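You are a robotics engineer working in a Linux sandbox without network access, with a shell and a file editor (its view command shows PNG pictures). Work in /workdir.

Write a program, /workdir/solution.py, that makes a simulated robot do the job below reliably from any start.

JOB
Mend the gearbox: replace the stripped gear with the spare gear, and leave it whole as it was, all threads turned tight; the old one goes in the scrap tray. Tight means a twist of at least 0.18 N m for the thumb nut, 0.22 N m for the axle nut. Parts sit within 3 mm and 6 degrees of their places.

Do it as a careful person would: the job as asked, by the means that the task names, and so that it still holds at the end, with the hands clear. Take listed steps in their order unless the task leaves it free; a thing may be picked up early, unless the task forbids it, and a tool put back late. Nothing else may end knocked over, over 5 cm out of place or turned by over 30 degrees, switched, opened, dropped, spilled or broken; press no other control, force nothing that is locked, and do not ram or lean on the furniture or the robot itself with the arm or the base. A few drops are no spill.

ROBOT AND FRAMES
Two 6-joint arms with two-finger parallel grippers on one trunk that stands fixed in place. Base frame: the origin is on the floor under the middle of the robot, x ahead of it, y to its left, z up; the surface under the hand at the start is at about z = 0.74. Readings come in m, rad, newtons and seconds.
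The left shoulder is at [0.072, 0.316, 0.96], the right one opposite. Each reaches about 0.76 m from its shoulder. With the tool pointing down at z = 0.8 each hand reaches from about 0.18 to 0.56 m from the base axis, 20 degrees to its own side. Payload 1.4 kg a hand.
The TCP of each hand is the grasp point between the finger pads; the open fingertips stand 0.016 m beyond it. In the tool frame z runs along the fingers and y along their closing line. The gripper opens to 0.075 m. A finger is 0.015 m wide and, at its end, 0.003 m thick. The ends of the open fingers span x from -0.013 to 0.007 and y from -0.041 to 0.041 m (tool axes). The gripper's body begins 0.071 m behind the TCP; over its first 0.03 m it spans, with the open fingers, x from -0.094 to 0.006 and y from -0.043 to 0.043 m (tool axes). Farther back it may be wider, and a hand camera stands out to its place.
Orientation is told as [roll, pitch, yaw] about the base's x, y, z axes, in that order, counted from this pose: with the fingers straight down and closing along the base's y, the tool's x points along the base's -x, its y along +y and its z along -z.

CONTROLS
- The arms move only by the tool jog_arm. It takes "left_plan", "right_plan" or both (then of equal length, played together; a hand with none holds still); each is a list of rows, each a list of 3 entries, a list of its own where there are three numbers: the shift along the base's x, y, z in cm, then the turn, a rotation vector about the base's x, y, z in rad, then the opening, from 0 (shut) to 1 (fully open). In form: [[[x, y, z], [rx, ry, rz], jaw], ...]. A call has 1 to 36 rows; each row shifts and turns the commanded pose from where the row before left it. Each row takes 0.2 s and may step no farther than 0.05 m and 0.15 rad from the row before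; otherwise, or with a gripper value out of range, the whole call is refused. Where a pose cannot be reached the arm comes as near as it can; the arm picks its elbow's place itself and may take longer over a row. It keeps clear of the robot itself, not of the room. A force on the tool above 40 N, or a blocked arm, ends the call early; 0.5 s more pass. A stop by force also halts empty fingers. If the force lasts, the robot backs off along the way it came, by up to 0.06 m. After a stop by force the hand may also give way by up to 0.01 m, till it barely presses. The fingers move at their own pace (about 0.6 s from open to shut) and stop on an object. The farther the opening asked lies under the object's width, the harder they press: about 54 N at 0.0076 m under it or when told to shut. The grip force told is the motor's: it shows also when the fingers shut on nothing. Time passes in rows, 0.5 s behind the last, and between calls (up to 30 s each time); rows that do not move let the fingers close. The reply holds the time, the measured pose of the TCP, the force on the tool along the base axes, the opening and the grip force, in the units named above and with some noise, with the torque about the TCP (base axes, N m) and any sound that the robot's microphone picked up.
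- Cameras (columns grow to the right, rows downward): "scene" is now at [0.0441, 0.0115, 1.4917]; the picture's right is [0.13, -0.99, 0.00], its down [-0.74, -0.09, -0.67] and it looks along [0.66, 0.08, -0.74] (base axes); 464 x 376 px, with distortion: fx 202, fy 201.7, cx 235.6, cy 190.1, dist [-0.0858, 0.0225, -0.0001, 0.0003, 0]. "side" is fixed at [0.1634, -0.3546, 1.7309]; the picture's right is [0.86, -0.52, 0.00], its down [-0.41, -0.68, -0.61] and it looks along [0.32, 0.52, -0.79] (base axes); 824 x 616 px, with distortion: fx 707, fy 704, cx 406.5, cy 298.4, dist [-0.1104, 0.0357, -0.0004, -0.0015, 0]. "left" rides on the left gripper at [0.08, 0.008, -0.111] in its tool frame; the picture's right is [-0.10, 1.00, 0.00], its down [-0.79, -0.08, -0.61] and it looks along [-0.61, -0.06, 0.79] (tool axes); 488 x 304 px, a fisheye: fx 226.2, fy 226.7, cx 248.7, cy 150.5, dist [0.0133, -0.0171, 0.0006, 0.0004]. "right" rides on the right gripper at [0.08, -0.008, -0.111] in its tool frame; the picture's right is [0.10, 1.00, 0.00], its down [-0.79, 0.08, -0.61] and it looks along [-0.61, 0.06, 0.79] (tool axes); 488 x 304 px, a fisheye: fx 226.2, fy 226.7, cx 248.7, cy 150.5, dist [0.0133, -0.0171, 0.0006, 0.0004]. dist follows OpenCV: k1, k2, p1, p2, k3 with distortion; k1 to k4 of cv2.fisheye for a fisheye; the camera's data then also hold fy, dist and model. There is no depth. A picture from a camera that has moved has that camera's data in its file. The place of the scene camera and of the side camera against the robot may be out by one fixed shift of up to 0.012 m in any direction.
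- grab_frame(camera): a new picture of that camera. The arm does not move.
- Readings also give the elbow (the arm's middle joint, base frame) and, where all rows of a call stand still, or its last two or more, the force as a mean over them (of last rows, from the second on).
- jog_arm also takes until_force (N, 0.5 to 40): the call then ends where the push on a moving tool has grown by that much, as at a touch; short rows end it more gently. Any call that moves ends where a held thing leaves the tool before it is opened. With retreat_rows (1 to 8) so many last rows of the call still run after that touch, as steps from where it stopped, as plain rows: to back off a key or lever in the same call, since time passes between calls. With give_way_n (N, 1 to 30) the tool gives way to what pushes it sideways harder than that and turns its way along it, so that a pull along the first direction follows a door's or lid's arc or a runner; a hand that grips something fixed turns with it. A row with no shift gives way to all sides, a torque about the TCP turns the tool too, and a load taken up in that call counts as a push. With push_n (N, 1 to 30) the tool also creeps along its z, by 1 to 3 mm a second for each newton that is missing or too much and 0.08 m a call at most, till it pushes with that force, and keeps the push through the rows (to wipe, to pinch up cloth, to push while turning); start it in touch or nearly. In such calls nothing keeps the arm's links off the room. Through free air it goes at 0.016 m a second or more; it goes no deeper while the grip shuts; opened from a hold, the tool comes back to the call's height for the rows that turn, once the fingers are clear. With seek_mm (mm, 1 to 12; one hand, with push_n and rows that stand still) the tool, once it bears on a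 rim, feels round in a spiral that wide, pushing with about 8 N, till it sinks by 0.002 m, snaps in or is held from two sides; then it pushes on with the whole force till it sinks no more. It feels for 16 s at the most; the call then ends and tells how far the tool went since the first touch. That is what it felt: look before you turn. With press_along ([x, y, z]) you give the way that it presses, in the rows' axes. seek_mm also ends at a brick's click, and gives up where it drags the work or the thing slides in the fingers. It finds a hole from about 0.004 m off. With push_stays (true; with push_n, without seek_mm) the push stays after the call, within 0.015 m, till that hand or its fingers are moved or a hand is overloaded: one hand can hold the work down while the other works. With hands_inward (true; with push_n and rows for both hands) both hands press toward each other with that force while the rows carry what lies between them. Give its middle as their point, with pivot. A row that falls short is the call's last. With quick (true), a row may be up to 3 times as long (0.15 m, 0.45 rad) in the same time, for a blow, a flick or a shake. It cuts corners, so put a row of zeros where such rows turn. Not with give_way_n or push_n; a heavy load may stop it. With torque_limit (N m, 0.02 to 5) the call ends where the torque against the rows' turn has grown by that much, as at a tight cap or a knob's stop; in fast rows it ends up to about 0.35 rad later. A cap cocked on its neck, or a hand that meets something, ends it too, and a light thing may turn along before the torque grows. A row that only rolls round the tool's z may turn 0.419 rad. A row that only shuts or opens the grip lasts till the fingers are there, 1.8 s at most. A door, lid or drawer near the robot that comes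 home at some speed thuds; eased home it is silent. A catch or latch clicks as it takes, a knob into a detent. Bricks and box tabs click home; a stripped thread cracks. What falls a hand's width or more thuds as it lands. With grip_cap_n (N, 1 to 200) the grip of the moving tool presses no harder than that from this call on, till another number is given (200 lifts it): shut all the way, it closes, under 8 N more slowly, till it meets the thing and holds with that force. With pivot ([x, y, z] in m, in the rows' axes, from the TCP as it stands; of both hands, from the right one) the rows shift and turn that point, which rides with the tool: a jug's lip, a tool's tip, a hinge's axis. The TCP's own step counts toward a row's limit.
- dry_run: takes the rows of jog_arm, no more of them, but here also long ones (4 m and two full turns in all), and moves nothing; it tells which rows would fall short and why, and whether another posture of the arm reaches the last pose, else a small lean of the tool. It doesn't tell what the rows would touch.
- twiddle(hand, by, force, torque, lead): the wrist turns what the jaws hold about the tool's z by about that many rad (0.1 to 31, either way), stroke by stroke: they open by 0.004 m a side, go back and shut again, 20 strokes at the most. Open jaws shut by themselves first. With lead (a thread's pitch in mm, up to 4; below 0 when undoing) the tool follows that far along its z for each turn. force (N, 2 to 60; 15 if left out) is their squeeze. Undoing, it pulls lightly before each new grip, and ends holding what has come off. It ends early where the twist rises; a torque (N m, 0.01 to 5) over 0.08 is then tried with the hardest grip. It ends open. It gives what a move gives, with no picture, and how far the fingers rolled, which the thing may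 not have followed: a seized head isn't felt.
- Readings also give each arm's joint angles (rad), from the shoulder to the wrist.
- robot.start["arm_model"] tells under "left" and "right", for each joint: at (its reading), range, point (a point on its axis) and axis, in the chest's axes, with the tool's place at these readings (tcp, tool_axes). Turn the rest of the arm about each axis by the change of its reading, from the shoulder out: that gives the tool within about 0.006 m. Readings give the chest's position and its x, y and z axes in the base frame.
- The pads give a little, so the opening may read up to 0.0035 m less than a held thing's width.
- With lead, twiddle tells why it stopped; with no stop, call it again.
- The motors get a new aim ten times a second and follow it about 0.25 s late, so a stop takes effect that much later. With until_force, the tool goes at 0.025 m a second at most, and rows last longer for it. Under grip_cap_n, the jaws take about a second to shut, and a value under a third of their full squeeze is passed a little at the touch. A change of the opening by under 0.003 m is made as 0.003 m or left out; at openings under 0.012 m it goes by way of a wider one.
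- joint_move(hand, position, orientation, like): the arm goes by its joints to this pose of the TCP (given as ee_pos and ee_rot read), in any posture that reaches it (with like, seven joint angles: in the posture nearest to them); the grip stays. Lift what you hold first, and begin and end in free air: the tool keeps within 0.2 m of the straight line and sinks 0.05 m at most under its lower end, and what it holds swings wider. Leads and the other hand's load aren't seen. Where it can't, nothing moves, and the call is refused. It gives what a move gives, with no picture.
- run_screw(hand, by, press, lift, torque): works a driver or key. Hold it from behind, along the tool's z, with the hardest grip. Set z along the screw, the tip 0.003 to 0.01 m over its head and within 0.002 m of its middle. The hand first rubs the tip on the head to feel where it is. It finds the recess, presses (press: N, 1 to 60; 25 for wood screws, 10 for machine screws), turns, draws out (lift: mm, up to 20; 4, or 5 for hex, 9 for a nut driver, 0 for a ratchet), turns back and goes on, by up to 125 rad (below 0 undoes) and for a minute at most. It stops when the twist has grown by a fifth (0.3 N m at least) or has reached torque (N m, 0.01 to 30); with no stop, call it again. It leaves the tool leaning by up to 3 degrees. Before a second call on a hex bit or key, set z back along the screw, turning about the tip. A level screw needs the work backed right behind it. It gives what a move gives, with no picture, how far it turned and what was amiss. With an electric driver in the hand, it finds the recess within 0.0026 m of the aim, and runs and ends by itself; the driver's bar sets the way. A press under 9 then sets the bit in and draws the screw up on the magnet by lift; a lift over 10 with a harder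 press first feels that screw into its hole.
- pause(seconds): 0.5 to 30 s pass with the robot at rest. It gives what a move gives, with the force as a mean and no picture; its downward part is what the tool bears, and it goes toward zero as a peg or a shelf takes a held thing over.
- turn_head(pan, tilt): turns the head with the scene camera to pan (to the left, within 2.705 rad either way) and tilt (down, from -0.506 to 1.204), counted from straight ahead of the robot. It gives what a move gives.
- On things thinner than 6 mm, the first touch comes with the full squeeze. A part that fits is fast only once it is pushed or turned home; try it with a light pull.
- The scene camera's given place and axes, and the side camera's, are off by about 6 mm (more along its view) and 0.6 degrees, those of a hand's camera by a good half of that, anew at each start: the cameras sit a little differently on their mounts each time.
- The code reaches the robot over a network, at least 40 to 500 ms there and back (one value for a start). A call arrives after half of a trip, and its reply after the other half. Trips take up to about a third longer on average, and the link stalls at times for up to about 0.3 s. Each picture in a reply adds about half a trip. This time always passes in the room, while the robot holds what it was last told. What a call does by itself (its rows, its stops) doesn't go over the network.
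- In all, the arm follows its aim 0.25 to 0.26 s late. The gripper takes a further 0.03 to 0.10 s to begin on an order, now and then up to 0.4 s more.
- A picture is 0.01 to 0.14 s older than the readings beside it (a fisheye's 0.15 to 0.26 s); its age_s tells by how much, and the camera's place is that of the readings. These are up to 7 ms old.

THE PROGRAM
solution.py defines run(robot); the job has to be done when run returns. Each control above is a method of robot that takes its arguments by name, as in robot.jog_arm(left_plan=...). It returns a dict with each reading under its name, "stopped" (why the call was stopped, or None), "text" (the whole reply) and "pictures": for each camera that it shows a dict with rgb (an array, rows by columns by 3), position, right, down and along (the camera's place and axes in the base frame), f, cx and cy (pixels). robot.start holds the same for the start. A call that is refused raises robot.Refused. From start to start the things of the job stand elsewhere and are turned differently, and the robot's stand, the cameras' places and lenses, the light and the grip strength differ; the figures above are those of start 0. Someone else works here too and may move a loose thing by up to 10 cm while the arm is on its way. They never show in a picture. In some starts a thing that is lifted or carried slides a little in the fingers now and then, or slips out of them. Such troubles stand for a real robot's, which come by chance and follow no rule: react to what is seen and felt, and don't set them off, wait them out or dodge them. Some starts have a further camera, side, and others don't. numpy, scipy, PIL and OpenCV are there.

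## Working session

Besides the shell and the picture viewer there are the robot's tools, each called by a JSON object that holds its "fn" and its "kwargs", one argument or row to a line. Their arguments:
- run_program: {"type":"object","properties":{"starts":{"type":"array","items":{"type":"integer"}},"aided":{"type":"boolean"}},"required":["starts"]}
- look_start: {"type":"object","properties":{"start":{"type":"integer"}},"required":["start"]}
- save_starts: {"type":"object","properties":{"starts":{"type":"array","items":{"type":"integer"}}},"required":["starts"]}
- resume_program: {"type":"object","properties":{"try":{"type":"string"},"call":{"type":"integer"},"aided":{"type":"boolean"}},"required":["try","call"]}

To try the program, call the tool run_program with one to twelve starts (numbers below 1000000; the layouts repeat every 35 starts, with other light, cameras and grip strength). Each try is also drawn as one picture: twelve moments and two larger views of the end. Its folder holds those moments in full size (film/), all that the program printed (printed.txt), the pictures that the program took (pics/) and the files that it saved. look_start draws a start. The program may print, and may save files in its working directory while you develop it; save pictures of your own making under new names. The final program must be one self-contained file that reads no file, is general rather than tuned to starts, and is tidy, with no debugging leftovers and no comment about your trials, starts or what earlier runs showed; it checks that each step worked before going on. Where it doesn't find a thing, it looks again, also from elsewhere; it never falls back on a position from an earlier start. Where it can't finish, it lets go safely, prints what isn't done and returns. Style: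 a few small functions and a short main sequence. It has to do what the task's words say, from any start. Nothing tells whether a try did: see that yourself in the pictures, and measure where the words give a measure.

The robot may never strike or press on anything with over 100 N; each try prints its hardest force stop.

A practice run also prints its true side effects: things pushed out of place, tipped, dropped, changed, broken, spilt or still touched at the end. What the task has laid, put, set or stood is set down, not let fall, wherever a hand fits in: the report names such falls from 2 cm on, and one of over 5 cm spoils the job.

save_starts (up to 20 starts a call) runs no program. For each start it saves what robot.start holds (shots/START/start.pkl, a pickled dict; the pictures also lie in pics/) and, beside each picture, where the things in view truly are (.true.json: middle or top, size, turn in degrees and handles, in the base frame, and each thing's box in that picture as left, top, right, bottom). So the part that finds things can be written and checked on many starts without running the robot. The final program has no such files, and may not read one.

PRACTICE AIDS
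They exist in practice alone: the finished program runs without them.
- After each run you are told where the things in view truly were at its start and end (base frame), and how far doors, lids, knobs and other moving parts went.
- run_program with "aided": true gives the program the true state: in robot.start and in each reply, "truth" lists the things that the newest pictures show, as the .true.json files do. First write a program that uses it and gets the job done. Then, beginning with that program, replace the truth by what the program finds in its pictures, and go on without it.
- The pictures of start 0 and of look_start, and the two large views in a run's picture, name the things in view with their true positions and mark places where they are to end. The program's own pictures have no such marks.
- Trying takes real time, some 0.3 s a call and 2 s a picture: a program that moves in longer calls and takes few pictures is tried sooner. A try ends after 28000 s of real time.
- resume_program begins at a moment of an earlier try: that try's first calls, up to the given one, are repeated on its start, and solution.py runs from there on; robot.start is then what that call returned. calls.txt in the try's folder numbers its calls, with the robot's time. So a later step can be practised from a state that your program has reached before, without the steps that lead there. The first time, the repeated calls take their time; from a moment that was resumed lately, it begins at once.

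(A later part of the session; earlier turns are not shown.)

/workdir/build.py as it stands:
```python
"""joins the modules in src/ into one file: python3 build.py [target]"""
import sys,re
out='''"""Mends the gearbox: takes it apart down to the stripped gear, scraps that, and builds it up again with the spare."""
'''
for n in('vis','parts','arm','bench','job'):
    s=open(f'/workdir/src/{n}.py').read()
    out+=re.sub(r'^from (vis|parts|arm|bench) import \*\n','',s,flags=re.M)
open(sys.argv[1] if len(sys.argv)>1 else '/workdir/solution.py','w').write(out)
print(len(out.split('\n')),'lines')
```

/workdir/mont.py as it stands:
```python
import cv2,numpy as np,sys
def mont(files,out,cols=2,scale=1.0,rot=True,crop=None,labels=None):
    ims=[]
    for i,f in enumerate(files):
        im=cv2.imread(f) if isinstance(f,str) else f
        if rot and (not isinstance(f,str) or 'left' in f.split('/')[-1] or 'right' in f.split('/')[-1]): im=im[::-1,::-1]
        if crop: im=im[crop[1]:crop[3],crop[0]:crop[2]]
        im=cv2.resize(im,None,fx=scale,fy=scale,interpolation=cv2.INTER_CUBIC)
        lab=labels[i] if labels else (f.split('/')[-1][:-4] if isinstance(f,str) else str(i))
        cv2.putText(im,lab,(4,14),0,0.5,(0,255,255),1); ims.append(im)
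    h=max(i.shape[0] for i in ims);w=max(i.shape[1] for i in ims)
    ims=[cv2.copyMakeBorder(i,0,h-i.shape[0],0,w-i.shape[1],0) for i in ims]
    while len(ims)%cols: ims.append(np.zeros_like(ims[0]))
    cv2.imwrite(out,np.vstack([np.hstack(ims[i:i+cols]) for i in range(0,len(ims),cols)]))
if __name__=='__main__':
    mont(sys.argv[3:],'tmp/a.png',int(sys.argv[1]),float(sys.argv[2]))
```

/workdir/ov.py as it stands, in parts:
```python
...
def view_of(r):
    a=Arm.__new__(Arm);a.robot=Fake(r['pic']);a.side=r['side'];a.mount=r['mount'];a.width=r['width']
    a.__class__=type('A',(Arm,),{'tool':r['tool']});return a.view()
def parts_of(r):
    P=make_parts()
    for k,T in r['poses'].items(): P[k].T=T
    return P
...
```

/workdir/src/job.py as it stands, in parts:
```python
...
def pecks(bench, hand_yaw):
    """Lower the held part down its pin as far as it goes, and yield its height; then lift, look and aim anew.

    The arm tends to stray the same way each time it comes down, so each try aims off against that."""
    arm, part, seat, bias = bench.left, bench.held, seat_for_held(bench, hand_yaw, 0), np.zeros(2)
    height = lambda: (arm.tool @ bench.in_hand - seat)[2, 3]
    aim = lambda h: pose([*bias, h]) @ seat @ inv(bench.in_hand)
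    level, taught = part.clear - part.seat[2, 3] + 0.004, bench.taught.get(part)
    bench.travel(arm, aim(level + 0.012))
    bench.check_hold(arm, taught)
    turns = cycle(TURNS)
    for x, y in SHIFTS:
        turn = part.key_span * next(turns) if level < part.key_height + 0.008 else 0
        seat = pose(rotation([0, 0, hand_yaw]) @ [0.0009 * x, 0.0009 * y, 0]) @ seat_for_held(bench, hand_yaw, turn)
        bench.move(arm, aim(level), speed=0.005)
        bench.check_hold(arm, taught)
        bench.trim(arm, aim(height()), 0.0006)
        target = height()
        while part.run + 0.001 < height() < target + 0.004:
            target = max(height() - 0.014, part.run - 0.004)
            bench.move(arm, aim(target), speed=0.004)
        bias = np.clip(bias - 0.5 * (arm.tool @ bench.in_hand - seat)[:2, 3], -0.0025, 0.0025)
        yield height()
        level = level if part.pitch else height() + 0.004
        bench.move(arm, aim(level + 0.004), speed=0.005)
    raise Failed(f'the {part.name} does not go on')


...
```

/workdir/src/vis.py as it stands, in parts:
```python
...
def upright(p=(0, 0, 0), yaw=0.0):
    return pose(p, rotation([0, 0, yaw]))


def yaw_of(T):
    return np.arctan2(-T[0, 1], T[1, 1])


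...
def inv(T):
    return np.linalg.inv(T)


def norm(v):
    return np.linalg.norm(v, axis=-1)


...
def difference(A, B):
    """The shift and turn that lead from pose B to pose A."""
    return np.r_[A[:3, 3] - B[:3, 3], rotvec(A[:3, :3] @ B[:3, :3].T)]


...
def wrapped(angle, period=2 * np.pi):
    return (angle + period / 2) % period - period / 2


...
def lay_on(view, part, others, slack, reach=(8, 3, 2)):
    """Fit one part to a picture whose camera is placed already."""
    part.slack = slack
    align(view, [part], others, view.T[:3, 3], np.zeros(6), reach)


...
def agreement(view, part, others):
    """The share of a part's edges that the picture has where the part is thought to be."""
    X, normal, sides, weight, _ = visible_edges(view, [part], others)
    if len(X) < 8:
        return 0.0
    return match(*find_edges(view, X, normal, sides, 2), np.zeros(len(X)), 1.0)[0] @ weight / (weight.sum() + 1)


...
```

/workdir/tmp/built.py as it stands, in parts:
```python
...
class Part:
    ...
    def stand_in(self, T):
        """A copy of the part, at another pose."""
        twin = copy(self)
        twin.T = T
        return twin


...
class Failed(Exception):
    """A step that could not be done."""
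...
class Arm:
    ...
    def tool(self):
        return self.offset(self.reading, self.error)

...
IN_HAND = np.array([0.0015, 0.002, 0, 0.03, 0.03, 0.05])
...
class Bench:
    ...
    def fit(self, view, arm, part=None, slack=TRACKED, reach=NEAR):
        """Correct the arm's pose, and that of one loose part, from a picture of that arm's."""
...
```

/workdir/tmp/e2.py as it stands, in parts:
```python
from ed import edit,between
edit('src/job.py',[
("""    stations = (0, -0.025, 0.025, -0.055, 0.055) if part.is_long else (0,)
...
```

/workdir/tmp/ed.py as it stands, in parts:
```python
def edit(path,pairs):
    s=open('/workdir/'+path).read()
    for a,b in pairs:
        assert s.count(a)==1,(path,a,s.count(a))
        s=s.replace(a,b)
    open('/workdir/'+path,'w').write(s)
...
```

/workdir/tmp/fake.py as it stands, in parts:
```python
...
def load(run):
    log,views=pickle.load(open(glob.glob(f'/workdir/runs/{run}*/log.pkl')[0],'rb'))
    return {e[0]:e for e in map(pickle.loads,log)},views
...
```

```bash
cd /workdir/tmp && python3 - <<'E'
from ed import *
edit('src/job.py',[
('''    The arm tends to stray the same way each time it comes down, so each try aims off against that."""''',
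 '''    The arm tends to stray the same way each time it comes down, so it aims off until the pin guides the part."""'''),
('''    height = lambda: (arm.tool @ bench.in_hand - seat)[2, 3]
''','''    miss = lambda: (arm.tool @ bench.in_hand - seat)[:2, 3]
    height = lambda: (arm.tool @ bench.in_hand - seat)[2, 3]
'''),
('''        turn = part.key_span * next(turns) if level < part.key_height + 0.008 else 0
''','''        turn, bias = (part.key_span * next(turns), np.zeros(2)) if level < part.key_height + 0.008 else (0, bias)
'''),
('''        target = height()
        while''','''        if norm(miss()) > 0.012:
            raise Failed(f'the {part.name} does not come over its pin as it is held')
        target = height()
        while'''),
('''bias - 0.5 * (arm.tool @ bench.in_hand - seat)[:2, 3], -0.0025''','''bias - 0.5 * miss(), -0.0025'''),
])
E
cat thex2.py; cd ..
```

```text
from fake import *
import ov,dev,collections
cases=pickle.load(open('hexcases.pkl','rb'));C=collections.Counter();gaps=[];shift=[]
for run,r in cases:
    P=ov.parts_of(r);V=ov.view_of(r);part=P['output gear'];T0=part.T;tool=r['tool']
    ty=np.radians([t for t in r['truth'] if t['name']=='output gear'][0]['yaw']+90)
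    base=round(wrapped(ty-yaw_of(T0),np.pi/3)/np.radians(15))
    others=[p.stand_in(inv(tool)@p.T) for p in P.values() if p.T is not None and p is not part];V.T=r['mount']
    sc=[]
    for k in range(4):
        g=inv(tool)@T0@upright(yaw=np.radians(15*(k+base)));part.T=g;sc.append(agreement(V,part,others))
        examine(V,part,[g],others,IN_HAND)
        e=np.degrees(wrapped(yaw_of(tool@part.T)-ty,np.pi/3));C[k,abs(e)<6]+=1
        if k==0: shift.append(difference(tool@part.T,T0)[:5]*1e3 if base==0 else np.zeros(5));
    gaps.append(sc[0]-max(sc[1:]))
print(sorted(C.items()));print('margin %',np.round(np.percentile(gaps,[0,5,25,50,75])*100,1),'pose change',np.mean(shift,0),np.std(shift,0))
```

```bash
cd /workdir/tmp && time python3 thex2.py && python3 - <<'E'
from fake import *
import vis,ov,collections
def examine2(view, part, guesses, others, slack):
    fits = []
    for guess in guesses:
        part.T = guess
        lay_on(view, part, others, slack)
        strain = np.sum((difference(part.T, guess) / (slack + 1e-4))[:5] ** 2)
        fits.append((part.found - 0.02 * strain - 0.05 * bool(fits), part.T))
    part.T = max(fits, key=lambda fit: fit[0])[1]
    # every tooth
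    T=part.T;fits=[]
    for k in range(4):
        part.T=T@upright(yaw=np.radians(15*k))
        lay_on(view, part, others, slack / 2, (3, 2))
        fits.append((agreement(view,part,others)-0.012*bool(k),part.T))
    part.T = max(fits, key=lambda fit: fit[0])[1]
cases=pickle.load(open('hexcases.pkl','rb'));C=collections.Counter()
for run,r in cases:
    P=ov.parts_of(r);V=ov.view_of(r);part=P['output gear'];T0=part.T;tool=r['tool']
    ty=np.radians([t for t in r['truth'] if t['name']=='output gear'][0]['yaw']+90)
    base=round(wrapped(ty-yaw_of(T0),np.pi/3)/np.radians(15))
    others=[p.stand_in(inv(tool)@p.T) for p in P.values() if p.T is not None and p is not part];V.T=r['mount']
    for k in range(4):
        g=inv(tool)@T0@upright(yaw=np.radians(15*(k+base)))
        examine2(V,part,[g],others,IN_HAND)
        e=np.degrees(wrapped(yaw_of(tool@part.T)-ty,np.pi/3));C[k,abs(e)<6]+=1
print(sorted(C.items()))
E
```

```text
[((0, np.True_), 76), ((1, np.False_), 43), ((1, np.True_), 33), ((2, np.False_), 1), ((2, np.True_), 75), ((3, np.False_), 65), ((3, np.True_), 11)]
margin % [1.5 1.8 2.6 3.4 4. ] pose change [ 0.  -0.   0.  -2.6 -3.5] [0.1 0.1 0.  5.1 4.7]
[((0, np.True_), 76), ((1, np.False_), 13), ((1, np.True_), 63), ((2, np.False_), 1), ((2, np.True_), 75), ((3, np.False_), 3), ((3, np.True_), 73)]
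real	1m28.197s
user	1m27.:00s
sys	0m0.188s
```

```bash
cd /workdir && python3 build.py && python3 tmp/lint.py; cp solution.py attic/solution_047.py; cp -r src attic/src_047; sed -n '/^def pecks/,/^def slide_on/p' solution.py; wc solution.py
```

```text
1906 lines
1906 lines
def pecks(bench, hand_yaw):
    """Lower the held part down its pin as far as it goes, and yield its height; then lift, look and aim anew.

    The arm tends to stray the same way each time it comes down, so it aims off until the pin guides the part."""
    arm, part, seat, bias = bench.left, bench.held, seat_for_held(bench, hand_yaw, 0), np.zeros(2)
    miss = lambda: (arm.tool @ bench.in_hand - seat)[:2, 3]
    height = lambda: (arm.tool @ bench.in_hand - seat)[2, 3]
    aim = lambda h: pose([*bias, h]) @ seat @ inv(bench.in_hand)
    level, taught = part.clear - part.seat[2, 3] + 0.004, bench.taught.get(part)
    bench.travel(arm, aim(level + 0.012))
    bench.check_hold(arm, taught)
    turns = cycle(TURNS)
    for x, y in SHIFTS:
        turn, bias = (part.key_span * next(turns), np.zeros(2)) if level < part.key_height + 0.008 else (0, bias)
        seat = pose(rotation([0, 0, hand_yaw]) @ [0.0009 * x, 0.0009 * y, 0]) @ seat_for_held(bench, hand_yaw, turn)
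        bench.move(arm, aim(level), speed=0.005)
        bench.check_hold(arm, taught)
        bench.trim(arm, aim(height()), 0.0006)
        if norm(miss()) > 0.012:
            raise Failed(f'the {part.name} does not come over its pin as it is held')
        target = height()
        while part.run + 0.001 < height() < target + 0.004:
            target = max(height() - 0.014, part.run - 0.004)
            bench.move(arm, aim(target), speed=0.004)
        bias = np.clip(bias - 0.5 * miss(), -0.0025, 0.0025)
        yield height()
        level = level if part.pitch else height() + 0.004
        bench.move(arm, aim(level + 0.004), speed=0.005)
    raise Failed(f'the {part.name} does not go on')


def slide_on(bench, part):
 1905 11587 90681 solution.py
```

{"fn": "run_program", "kwargs": {
  "starts": [192,193,194,195,196,197,198,199,200,201,202,203],
  "aided": false
}}

```text
start 192: the program ran to its end; ended at 2694 s after 1016 calls; force stops 0; side effects: none; picture: runs/047_start192/film.png
truly, at the start (base frame, m): spare gear middle [0.339, 0.182, 0.754], turned -68.0 degrees; output gear middle [0.457, 0.25, 0.827], turned -90.0 degrees; drive wheel middle [0.457, 0.25, 0.854], turned -90.0 degrees; bearing bridge middle [0.457, 0.217, 0.809], turned -90.0 degrees; spacer middle [0.457, 0.25, 0.877], turned -90.0 degrees; thumb nut middle [0.457, 0.298, 0.821], turned -90.0 degrees; thumb nut middle [0.457, 0.137, 0.821], turned -90.0 degrees; axle nut middle [0.457, 0.25, 0.891], turned -90.0 degrees; stripped gear middle [0.457, 0.207, 0.786], turned -90.0 degrees; scrap tray top [0.557, -0.217, 0.744], turned -91.0 degrees; scrap tray middle [0.557, -0.217, 0.754], turned -91.0 degrees; leaflet middle [0.78, 0.182, 0.873],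 turned -99.0 degrees
truly, at the end (base frame, m): spare gear middle [0.457, 0.207, 0.786], turned -90.0 degrees; output gear middle [0.457, 0.25, 0.827], turned -90.0 degrees; drive wheel middle [0.456, 0.25, 0.854], turned -90.0 degrees; bearing bridge middle [0.456, 0.218, 0.809], turned -90.0 degrees; spacer middle [0.457, 0.25, 0.877], turned -90.0 degrees; thumb nut middle [0.457, 0.298, 0.821], turned -82.0 degrees; thumb nut middle [0.457, 0.137, 0.821], turned 14.0 degrees; axle nut middle [0.457, 0.25, 0.891], turned -62.0 degrees; stripped gear middle [0.561, -0.215, 0.758], turned -127.0 degrees; scrap tray top [0.557, -0.217, 0.744], turned -91.0 degrees; scrap tray middle [0.557, -0.217, 0.754], turned -91.0 degrees

start 193: the program ran to its end; ended at 2443 s after 1024 calls; force stops 0; side effects: none; picture: runs/047_start193/film.png
truly, at the start (base frame, m): spare gear middle [0.595, 0.124, 0.754], turned 154.0 degrees; output gear middle [0.507, 0.35, 0.827], turned -90.0 degrees; drive wheel middle [0.507, 0.35, 0.854], turned -90.0 degrees; bearing bridge middle [0.507, 0.317, 0.809], turned -90.0 degrees; spacer middle [0.507, 0.35, 0.877], turned -90.0 degrees; thumb nut middle [0.507, 0.237, 0.821], turned -90.0 degrees; axle nut middle [0.507, 0.35, 0.891], turned -90.0 degrees; stripped gear middle [0.507, 0.307, 0.786], turned -90.0 degrees; scrap tray top [0.689, -0.165, 0.744], turned -105.0 degrees; scrap tray middle [0.689, -0.165, 0.754], turned -105.0 degrees
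truly, at the end (base frame, m): spare gear middle [0.507, 0.307, 0.786], turned 90.0 degrees; output gear middle [0.507, 0.35, 0.827], turned -89.0 degrees; drive wheel middle [0.507, 0.35, 0.854], turned -89.0 degrees; bearing bridge middle [0.506, 0.318, 0.809], turned -90.0 degrees; spacer middle [0.507, 0.35, 0.877], turned -90.0 degrees; thumb nut middle [0.507, 0.237, 0.821], turned -69.0 degrees; axle nut middle [0.507, 0.35, 0.891], turned -122.0 degrees; stripped gear middle [0.69, -0.167, 0.758], turned -30.0 degrees; scrap tray top [0.689, -0.165, 0.744], turned -105.0 degrees

start 194: the program ran to its end; ended at 2405 s after 1001 calls; force stops 0; side effects: none; picture: runs/047_start194/film.png
truly, at the start (base frame, m): spare gear middle [0.539, 0.047, 0.754], turned -142.0 degrees; output gear middle [0.457, 0.3, 0.827], turned -90.0 degrees; drive wheel middle [0.457, 0.3, 0.854], turned -90.0 degrees; bearing bridge middle [0.457, 0.267, 0.809], turned -90.0 degrees; spacer middle [0.457, 0.3, 0.877], turned -90.0 degrees; thumb nut middle [0.457, 0.348, 0.821], turned -90.0 degrees; thumb nut middle [0.457, 0.187, 0.821], turned -90.0 degrees; axle nut middle [0.457, 0.3, 0.891], turned -90.0 degrees; stripped gear middle [0.457, 0.257, 0.786], turned -90.0 degrees; scrap tray top [0.491, -0.196, 0.744], turned -66.0 degrees; scrap tray middle [0.491, -0.196, 0.754], turned -66.0 degrees; leaflet middle [0.788, 0.234, 0.873], turned -90.0 degrees
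truly, at the end (base frame, m): spare gear middle [0.457, 0.257, 0.786], turned -126.0 degrees; output gear middle [0.457, 0.3, 0.827], turned -90.0 degrees; drive wheel middle [0.457, 0.3, 0.854], turned -91.0 degrees; bearing bridge middle [0.458, 0.268, 0.809], turned -90.0 degrees; spacer middle [0.457, 0.3, 0.877], turned -90.0 degrees; thumb nut middle [0.457, 0.187, 0.821], turned 10.0 degrees; axle nut middle [0.457, 0.3, 0.891], turned -121.0 degrees; stripped gear middle [0.498, -0.199, 0.758], turned -176.0 degrees; scrap tray top [0.491, -0.196, 0.744], turned -66.0 degrees; scrap tray middle [0.491, -0.196, 0.754], turned -66.0 degrees
Trouble: the axle nut left the fingers.
Trouble: the bridge left the fingers.
Trouble: the bridge left the fingers.

start 195: the program ran to its end; ended at 2415 s after 975 calls; force stops 0; side effects: none; picture: runs/047_start195/film.png
truly, at the start (base frame, m): spare gear middle [0.4, 0.271, 0.754], turned -35.0 degrees; output gear middle [0.507, 0.3, 0.827], turned -90.0 degrees; drive wheel middle [0.507, 0.3, 0.854], turned -90.0 degrees; bearing bridge middle [0.507, 0.267, 0.809], turned -90.0 degrees; spacer middle [0.507, 0.3, 0.877], turned -90.0 degrees; thumb nut middle [0.507, 0.348, 0.821], turned -90.0 degrees; thumb nut middle [0.507, 0.187, 0.821], turned -90.0 degrees; axle nut middle [0.507, 0.3, 0.891], turned -90.0 degrees; stripped gear middle [0.507, 0.257, 0.786], turned -90.0 degrees; scrap tray top [0.652, -0.146, 0.744], turned -122.0 degrees; scrap tray middle [0.652, -0.146, 0.754], turned -122.0 degrees; leaflet middle [0.827, 0.182, 0.873], turned -83.0 degrees
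truly, at the end (base frame, m): spare gear middle [0.507, 0.257, 0.786], turned -55.0 degrees; output gear middle [0.507, 0.3, 0.827], turned -90.0 degrees; drive wheel middle [0.507, 0.3, 0.854], turned -90.0 degrees; bearing bridge middle [0.506, 0.267, 0.809], turned -90.0 degrees; spacer middle [0.507, 0.3, 0.877], turned -119.0 degrees; thumb nut middle [0.507, 0.348, 0.821], turned -6.0 degrees; thumb nut middle [0.507, 0.187, 0.821], turned -37.0 degrees; axle nut middle [0.507, 0.3, 0.891], turned 17.0 degrees; stripped gear middle [0.665, -0.143, 0.758], turned -15.0 degrees; scrap tray top [0.652, -0.146, 0.744], turned -122.0 degrees; scrap tray middle [0.652, -0.146, 0.754], turned -122.0 degrees

start 196: the program ran to its end; ended at 2726 s after 1002 calls; force stops 0; side effects: none; picture: runs/047_start196/film.png
truly, at the start (base frame, m): spare gear middle [0.631, 0.232, 0.754], turned 122.0 degrees; output gear middle [0.457, 0.35, 0.827], turned -90.0 degrees; drive wheel middle [0.457, 0.35, 0.854], turned -90.0 degrees; bearing bridge middle [0.457, 0.317, 0.809], turned -90.0 degrees; spacer middle [0.457, 0.35, 0.877], turned -90.0 degrees; thumb nut middle [0.457, 0.398, 0.821], turned -90.0 degrees; thumb nut middle [0.457, 0.237, 0.821], turned -90.0 degrees; axle nut middle [0.457, 0.35, 0.891], turned -90.0 degrees; stripped gear middle [0.457, 0.307, 0.786], turned -90.0 degrees; scrap tray top [0.607, 0.019, 0.744], turned -154.0 degrees; scrap tray middle [0.607, 0.019, 0.754], turned -154.0 degrees
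truly, at the end (base frame, m): spare gear middle [0.457, 0.307, 0.786], turned -163.0 degrees; output gear middle [0.457, 0.35, 0.827], turned -30.0 degrees; drive wheel middle [0.458, 0.35, 0.854], turned -90.0 degrees; bearing bridge middle [0.457, 0.317, 0.809], turned -90.0 degrees; spacer middle [0.457, 0.351, 0.877], turned -135.0 degrees; thumb nut middle [0.457, 0.398, 0.821], turned -62.0 degrees; thumb nut middle [0.457, 0.237, 0.821], turned 77.0 degrees; axle nut middle [0.457, 0.35, 0.891], turned 19.0 degrees; stripped gear middle [0.611, 0.018, 0.758], turned -10.0 degrees; scrap tray top [0.607, 0.019, 0.744], turned -154.0 degrees

start 197: the program ran to its end; ended at 2898 s after 1182 calls; force stops 0; side effects: none; picture: runs/047_start197/film.png
truly, at the start (base frame, m): spare gear middle [0.628, 0.185, 0.754], turned 32.0 degrees; output gear middle [0.507, 0.3, 0.827], turned -90.0 degrees; drive wheel middle [0.507, 0.3, 0.854], turned -90.0 degrees; bearing bridge middle [0.507, 0.267, 0.809], turned -90.0 degrees; spacer middle [0.507, 0.3, 0.877], turned -90.0 degrees; thumb nut middle [0.507, 0.187, 0.821], turned -90.0 degrees; axle nut middle [0.507, 0.3, 0.891], turned -90.0 degrees; stripped gear middle [0.507, 0.257, 0.786], turned -90.0 degrees; scrap tray top [0.615, -0.064, 0.744], turned -5.0 degrees; scrap tray middle [0.615, -0.064, 0.754], turned -5.0 degrees
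truly, at the end (base frame, m): spare gear middle [0.507, 0.257, 0.786], turned -54.0 degrees; output gear middle [0.507, 0.3, 0.827], turned -90.0 degrees; drive wheel middle [0.484, 0.48, 0.758], turned 22.0 degrees; bearing bridge middle [0.507, 0.267, 0.809], turned -90.0 degrees; spacer middle [0.399, 0.202, 0.744], turned 106.0 degrees; thumb nut middle [0.452, 0.305, 0.754], turned -122.0 degrees; thumb nut middle [0.417, 0.138, 0.747], turned -179.0 degrees; axle nut middle [0.376, 0.26, 0.749], turned 174.0 degrees; stripped gear middle [0.618, -0.061, 0.758], turned -41.0 degrees; scrap tray top [0.615, -0.064, 0.744], turned -5.0 degrees
Trouble: the far thumb nut left the fingers.
Trouble: the far thumb nut is nowhere to be had.
Trouble: the far thumb nut is nowhere to be had.
Trouble: the far thumb nut is nowhere to be had.
Trouble: the far thumb nut is nowhere to be had.
Trouble: the far thumb nut is nowhere to be had.
Not done: the far thumb nut is not in its place.
Not done: the near thumb nut is not in its place.
Not done: the wheel is not in its place.
Not done: the spacer is not in its place.
Not done: the axle nut is not in its place.

start 198: the program ran to its end; ended at 2724 s after 1057 calls; force stops 0; side effects: none; picture: runs/047_start198/film.png
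truly, at the start (base frame, m): spare gear middle [0.619, 0.079, 0.754], turned 50.0 degrees; output gear middle [0.507, 0.25, 0.827], turned -90.0 degrees; drive wheel middle [0.507, 0.25, 0.854], turned -90.0 degrees; bearing bridge middle [0.507, 0.217, 0.809], turned -90.0 degrees; spacer middle [0.507, 0.25, 0.877], turned -90.0 degrees; thumb nut middle [0.507, 0.298, 0.821], turned -90.0 degrees; thumb nut middle [0.507, 0.137, 0.821], turned -90.0 degrees; axle nut middle [0.507, 0.25, 0.891], turned -90.0 degrees; stripped gear middle [0.507, 0.207, 0.786], turned -90.0 degrees; scrap tray top [0.605, -0.082, 0.744], turned 47.0 degrees; scrap tray middle [0.605, -0.082, 0.754], turned 47.0 degrees
truly, at the end (base frame, m): spare gear middle [0.507, 0.207, 0.786], turned -91.0 degrees; output gear middle [0.507, 0.25, 0.827], turned -90.0 degrees; drive wheel middle [0.507, 0.25, 0.854], turned -90.0 degrees; bearing bridge middle [0.507, 0.218, 0.809], turned -90.0 degrees; spacer middle [0.507, 0.25, 0.877], turned -61.0 degrees; thumb nut middle [0.507, 0.298, 0.821], turned -14.0 degrees; thumb nut middle [0.507, 0.137, 0.821], turned 10.0 degrees; axle nut middle [0.507, 0.25, 0.891], turned 151.0 degrees; stripped gear middle [0.613, -0.083, 0.758], turned -171.0 degrees; scrap tray top [0.605, -0.082, 0.744], turned 47.0 degrees; scrap tray middle [0.605, -0.082, 0.754], turned 47.0 degrees

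start 199: the program ran to its end; ended at 2606 s after 1036 calls; force stops 0; side effects: none; picture: runs/047_start199/film.png
truly, at the start (base frame, m): spare gear middle [0.582, 0.112, 0.754], turned -63.0 degrees; output gear middle [0.507, 0.25, 0.827], turned -90.0 degrees; drive wheel middle [0.507, 0.25, 0.854], turned -90.0 degrees; bearing bridge middle [0.507, 0.217, 0.809], turned -90.0 degrees; spacer middle [0.507, 0.25, 0.877], turned -90.0 degrees; thumb nut middle [0.507, 0.298, 0.821], turned -90.0 degrees; thumb nut middle [0.507, 0.137, 0.821], turned -90.0 degrees; axle nut middle [0.507, 0.25, 0.891], turned -90.0 degrees; stripped gear middle [0.507, 0.207, 0.786], turned -90.0 degrees; scrap tray top [0.52, -0.306, 0.744], turned -84.0 degrees; scrap tray middle [0.52, -0.306, 0.754], turned -84.0 degrees
truly, at the end (base frame, m): spare gear middle [0.507, 0.207, 0.786], turned -18.0 degrees; output gear middle [0.507, 0.25, 0.827], turned -90.0 degrees; drive wheel middle [0.507, 0.25, 0.854], turned -90.0 degrees; bearing bridge middle [0.507, 0.217, 0.809], turned -90.0 degrees; spacer middle [0.507, 0.25, 0.877], turned -31.0 degrees; thumb nut middle [0.507, 0.137, 0.821], turned 6.0 degrees; axle nut middle [0.507, 0.25, 0.891], turned 123.0 degrees; stripped gear middle [0.519, -0.302, 0.758], turned -80.0 degrees; scrap tray top [0.52, -0.306, 0.744], turned -84.0 degrees; scrap tray middle [0.52, -0.306, 0.754], turned -84.0 degrees
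Trouble: the wheel left the fingers.

start 200: the program ran to its end; ended at 2201 s after 920 calls; force stops 0; side effects: none; picture: runs/047_start200/film.png
truly, at the start (base frame, m): spare gear middle [0.546, 0.277, 0.754], turned -91.0 degrees; output gear middle [0.457, 0.35, 0.827], turned -90.0 degrees; drive wheel middle [0.457, 0.35, 0.854], turned -90.0 degrees; bearing bridge middle [0.457, 0.317, 0.809], turned -90.0 degrees; spacer middle [0.457, 0.35, 0.877], turned -90.0 degrees; thumb nut middle [0.457, 0.398, 0.821], turned -90.0 degrees; thumb nut middle [0.457, 0.237, 0.821], turned -90.0 degrees; axle nut middle [0.457, 0.35, 0.891], turned -90.0 degrees; stripped gear middle [0.457, 0.307, 0.786], turned -90.0 degrees; scrap tray top [0.483, -0.12, 0.744], turned -109.0 degrees; scrap tray middle [0.483, -0.12, 0.754], turned -109.0 degrees
truly, at the end (base frame, m): spare gear middle [0.457, 0.307, 0.786], turned -55.0 degrees; output gear middle [0.457, 0.35, 0.827], turned -90.0 degrees; drive wheel middle [0.457, 0.35, 0.854], turned -90.0 degrees; bearing bridge middle [0.457, 0.317, 0.809], turned -90.0 degrees; spacer middle [0.458, 0.35, 0.877], turned -91.0 degrees; thumb nut middle [0.457, 0.237, 0.821], turned -42.0 degrees; axle nut middle [0.457, 0.35, 0.891], turned 156.0 degrees; stripped gear middle [0.475, -0.113, 0.758], turned -74.0 degrees; scrap tray top [0.483, -0.12, 0.744], turned -109.0 degrees; scrap tray middle [0.483, -0.12, 0.754], turned -109.0 degrees

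start 201: the program ran to its end; ended at 2712 s after 1147 calls; force stops 0; side effects: none; picture: runs/047_start201/film.png
truly, at the start (base frame, m): spare gear middle [0.617, 0.124, 0.754], turned 61.0 degrees; output gear middle [0.507, 0.25, 0.827], turned -90.0 degrees; drive wheel middle [0.507, 0.25, 0.854], turned -90.0 degrees; bearing bridge middle [0.507, 0.217, 0.809], turned -90.0 degrees; spacer middle [0.507, 0.25, 0.877], turned -90.0 degrees; thumb nut middle [0.507, 0.298, 0.821], turned -90.0 degrees; thumb nut middle [0.507, 0.137, 0.821], turned -90.0 degrees; axle nut middle [0.507, 0.25, 0.891], turned -90.0 degrees; stripped gear middle [0.507, 0.207, 0.786], turned -90.0 degrees; scrap tray top [0.722, -0.186, 0.744], turned -76.0 degrees; scrap tray middle [0.722, -0.186, 0.754], turned -76.0 degrees; leaflet middle [0.828, 0.192, 0.873], turned -99.0 degrees
truly, at the end (base frame, m): spare gear middle [0.507, 0.207, 0.786], turned 54.0 degrees; output gear middle [0.507, 0.25, 0.827], turned -90.0 degrees; drive wheel middle [0.507, 0.249, 0.854], turned -90.0 degrees; bearing bridge middle [0.508, 0.218, 0.809], turned -90.0 degrees; spacer middle [0.507, 0.251, 0.877], turned -90.0 degrees; thumb nut middle [0.507, 0.298, 0.821], turned -65.0 degrees; thumb nut middle [0.507, 0.137, 0.821], turned -15.0 degrees; axle nut middle [0.507, 0.25, 0.891], turned -63.0 degrees; stripped gear middle [0.705, -0.189, 0.758], turned -43.0 degrees; scrap tray top [0.722, -0.186, 0.744], turned -76.0 degrees

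start 202: the program ran to its end; ended at 2745 s after 1096 calls; force stops 0; side effects: none; picture: runs/047_start202/film.png
truly, at the start (base frame, m): spare gear middle [0.369, 0.21, 0.754], turned -133.0 degrees; output gear middle [0.507, 0.25, 0.827], turned -90.0 degrees; drive wheel middle [0.507, 0.25, 0.854], turned -90.0 degrees; bearing bridge middle [0.507, 0.217, 0.809], turned -90.0 degrees; spacer middle [0.507, 0.25, 0.877], turned -90.0 degrees; thumb nut middle [0.507, 0.298, 0.821], turned -90.0 degrees; thumb nut middle [0.507, 0.137, 0.821], turned -90.0 degrees; axle nut middle [0.507, 0.25, 0.891], turned -90.0 degrees; stripped gear middle [0.507, 0.207, 0.786], turned -90.0 degrees; scrap tray top [0.56, -0.273, 0.744], turned -85.0 degrees; scrap tray middle [0.56, -0.273, 0.754], turned -85.0 degrees; leaflet middle [0.803, 0.115, 0.873], turned -77.0 degrees
truly, at the end (base frame, m): spare gear middle [0.507, 0.207, 0.786], turned -163.0 degrees; output gear middle [0.507, 0.25, 0.827], turned -89.0 degrees; drive wheel middle [0.507, 0.25, 0.854], turned -89.0 degrees; bearing bridge middle [0.507, 0.218, 0.809], turned -90.0 degrees; spacer middle [0.507, 0.25, 0.877], turned -91.0 degrees; thumb nut middle [0.507, 0.298, 0.821], turned -95.0 degrees; thumb nut middle [0.507, 0.137, 0.821], turned 77.0 degrees; axle nut middle [0.507, 0.25, 0.891], turned -12.0 degrees; stripped gear middle [0.564, -0.272, 0.758], turned -80.0 degrees; scrap tray top [0.56, -0.273, 0.744], turned -85.0 degrees; scrap tray middle [0.56, -0.273, 0.754], turned -85.0 degrees

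start 203: the program ran to its end; ended at 2645 s after 1040 calls; force stops 0; side effects: none; picture: runs/047_start203/film.png
truly, at the start (base frame, m): spare gear middle [0.632, 0.095, 0.754], turned 170.0 degrees; output gear middle [0.507, 0.25, 0.827], turned -90.0 degrees; drive wheel middle [0.507, 0.25, 0.854], turned -90.0 degrees; bearing bridge middle [0.507, 0.217, 0.809], turned -90.0 degrees; spacer middle [0.507, 0.25, 0.877], turned -90.0 degrees; thumb nut middle [0.507, 0.298, 0.821], turned -90.0 degrees; thumb nut middle [0.507, 0.137, 0.821], turned -90.0 degrees; axle nut middle [0.507, 0.25, 0.891], turned -90.0 degrees; stripped gear middle [0.507, 0.207, 0.786], turned -90.0 degrees; scrap tray top [0.645, -0.184, 0.744], turned -73.0 degrees; scrap tray middle [0.645, -0.184, 0.754], turned -73.0 degrees
truly, at the end (base frame, m): spare gear middle [0.507, 0.207, 0.786], turned -163.0 degrees; output gear middle [0.507, 0.25, 0.827], turned -90.0 degrees; drive wheel middle [0.508, 0.25, 0.854], turned -90.0 degrees; bearing bridge middle [0.507, 0.218, 0.809], turned -90.0 degrees; spacer middle [0.507, 0.25, 0.877], turned -32.0 degrees; thumb nut middle [0.507, 0.298, 0.821], turned -33.0 degrees; thumb nut middle [0.507, 0.137, 0.821], turned 11.0 degrees; axle nut middle [0.507, 0.25, 0.891], turned -131.0 degrees; stripped gear middle [0.651, -0.179, 0.758], turned -176.0 degrees; scrap tray top [0.645, -0.184, 0.744], turned -73.0 degrees; scrap tray middle [0.645, -0.184, 0.754], turned -73.0 degrees
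```

```bash
cd /workdir; cat tmp/pics_at.py; ls runs/047_start197 runs/047_start197/film; ls runs/047_start197/pics | wc -l; tail -5 runs/047_start197/calls.txt | cut -c1-200
```

```text
"""pics_at.py try t0 t1 step cols scale: montage of the program's own pictures between two robot times"""
import sys,os,glob
sys.path.insert(0,'/workdir')
from mont import mont
d='/workdir/runs/'+sys.argv[1];t0,t1,step,cols=map(int,sys.argv[2:6]);scale=float(sys.argv[6])
times=[float(l.split()[1]) for l in open(d+'/calls.txt') if 'grab_frame' in l]
files=sorted((f for f in glob.glob(d+'/pics/*.png') if int(os.path.basename(f).split('_')[0])>0),key=lambda f:int(os.path.basename(f).split('_')[0]))
print(len(times),len(files))
sel=[(t,f) for t,f in zip(times,files) if t0<=t<=t1][::step]
mont([f for t,f in sel],'/workdir/tmp/a.png',cols,scale,labels=['%d s %s'%(t,os.path.basename(f)[:-4]) for t,f in sel])
runs/047_start197:
calls.txt
film
film.png
pics
printed.txt
solution.py

runs/047_start197/film:
00_0s.png
01_321s.png
02_1616s.png
03_1864s.png
04_2121s.png
05_2169s.png
06_2410s.png
07_2437s.png
08_2655s.png
09_2683s.png
10_2706s.png
11_2898s.png
560
1178 2890.2 s joint_move
1179 2891.2 s joint_move
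1180 2893.5 s jog_arm
1181 2897.2 s jog_arm
1182 2898.3 s joint_move
```

View /workdir/runs/047_start197/film.png

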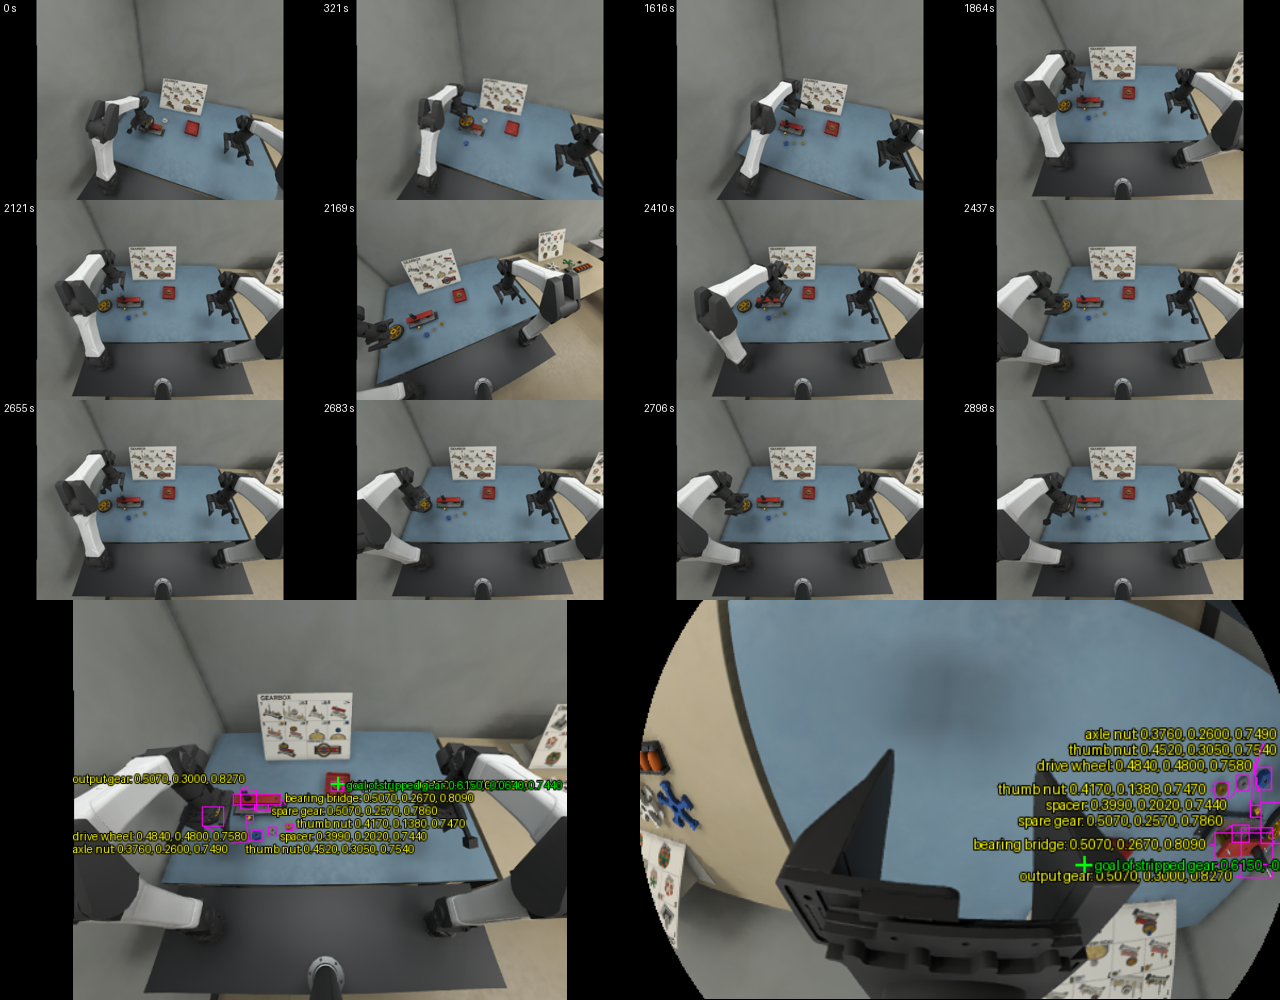

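```bash
cd /workdir && awk '$2>1560 && $2<1900' runs/047_start197/calls.txt | awk '{printf "%s:%s:%s  ", $1,$2,substr($4,1,5)} END{print ""}'; python3 tmp/pics_at.py 047_start197 1570 1900 1 6 0.45
```

```text
594:1560.5:jog_a  595:1562.5:jog_a  596:1567.8:jog_a  597:1568.8:joint  598:1569.9:joint  599:1571.6:jog_a  600:1572.6:joint  601:1575.1:jog_a  602:1579.8:jog_a  603:1580.9:joint  604:1581.2:grab_  605:1585.5:jog_a  606:1586.5:joint  607:1586.9:grab_  608:1592.2:jog_a  609:1593.9:jog_a  610:1594.9:joint  611:1595.3:grab_  612:1600.1:grab_  613:1602.1:jog_a  614:1606.0:jog_a  615:1607.1:joint  616:1607.4:grab_  617:1608.2:grab_  618:1613.7:jog_a  619:1614.8:joint  620:1615.1:grab_  621:1616.0:grab_  622:1622.7:jog_a  623:1623.8:joint  624:1624.1:grab_  625:1624.9:grab_  626:1627.9:jog_a  627:1629.0:joint  628:1629.3:grab_  629:1630.2:grab_  630:1634.0:jog_a  631:1635.0:joint  632:1635.3:grab_  633:1636.2:grab_  634:1643.3:jog_a  635:1644.4:joint  636:1644.7:grab_  637:1645.6:grab_  638:1649.7:jog_a  639:1650.8:joint  640:1651.1:grab_  641:1651.9:grab_  642:1653.7:turn_  643:1654.1:grab_  644:1656.2:turn_  645:1656.6:grab_  646:1658.5:turn_  647:1658.9:grab_  648:1666.9:jog_a  649:1668.0:joint  650:1668.3:grab_  651:1673.6:jog_a  652:1674.7:joint  653:1675.0:grab_  654:1684.1:jog_a  655:1685.2:joint  656:1685.5:grab_  657:1690.8:jog_a  658:1691.9:joint  659:1692.3:grab_  660:1696.6:jog_a  661:1702.5:jog_a  662:1704.4:jog_a  663:1705.6:joint  664:1705.9:grab_  665:1708.1:jog_a  666:1711.4:jog_a  667:1713.0:jog_a  668:1714.1:joint  669:1714.5:grab_  670:1720.5:jog_a  671:1727.8:jog_a  672:1730.0:jog_a  673:1731.1:joint  674:1731.4:grab_  675:1733.8:jog_a  676:1738.7:jog_a  677:1741.0:jog_a  678:1742.1:joint  679:1742.5:grab_  680:1745.0:jog_a  681:1750.2:jog_a  682:1752.5:jog_a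  683:1753.5:joint  684:1753.9:grab_  685:1756.2:jog_a  686:1761.1:jog_a  687:1763.4:jog_a  688:1764.4:joint  689:1764.8:grab_  690:1767.3:jog_a  691:1771.6:jog_a  692:1774.3:jog_a  693:1775.4:joint  694:1775.8:grab_  695:1778.2:jog_a  696:1785.3:jog_a  697:1786.4:joint  698:1793.3:jog_a  699:1796.0:jog_a  700:1797.1:joint  701:1797.4:grab_  702:1801.9:jog_a  703:1808.8:jog_a  704:1809.8:joint  705:1814.9:jog_a  706:1816.8:jog_a  707:1817.9:joint  708:1818.3:grab_  709:1820.4:jog_a  710:1825.3:jog_a  711:1827.1:jog_a  712:1828.2:joint  713:1828.5:grab_  714:1831.4:joint  715:1832.5:joint  716:1834.2:jog_a  717:1838.8:jog_a  718:1841.1:jog_a  719:1842.2:joint  720:1842.5:grab_  721:1844.9:jog_a  722:1849.7:jog_a  723:1852.0:jog_a  724:1853.0:joint  725:1853.4:grab_  726:1855.4:grab_  727:1857.7:jog_a  728:1861.5:jog_a  729:1862.6:joint  730:1863.0:grab_  731:1863.8:grab_  732:1869.1:jog_a  733:1870.3:joint  734:1870.6:grab_  735:1871.4:grab_  736:1878.1:jog_a  737:1879.2:joint  738:1879.5:grab_  739:1880.3:grab_  740:1883.2:jog_a  741:1884.3:joint  742:1884.6:grab_  743:1885.4:grab_  744:1889.2:jog_a  745:1890.2:joint  746:1890.5:grab_  747:1891.3:grab_  748:1898.5:jog_a  749:1899.6:joint  750:1899.9:grab_  
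276 276
```

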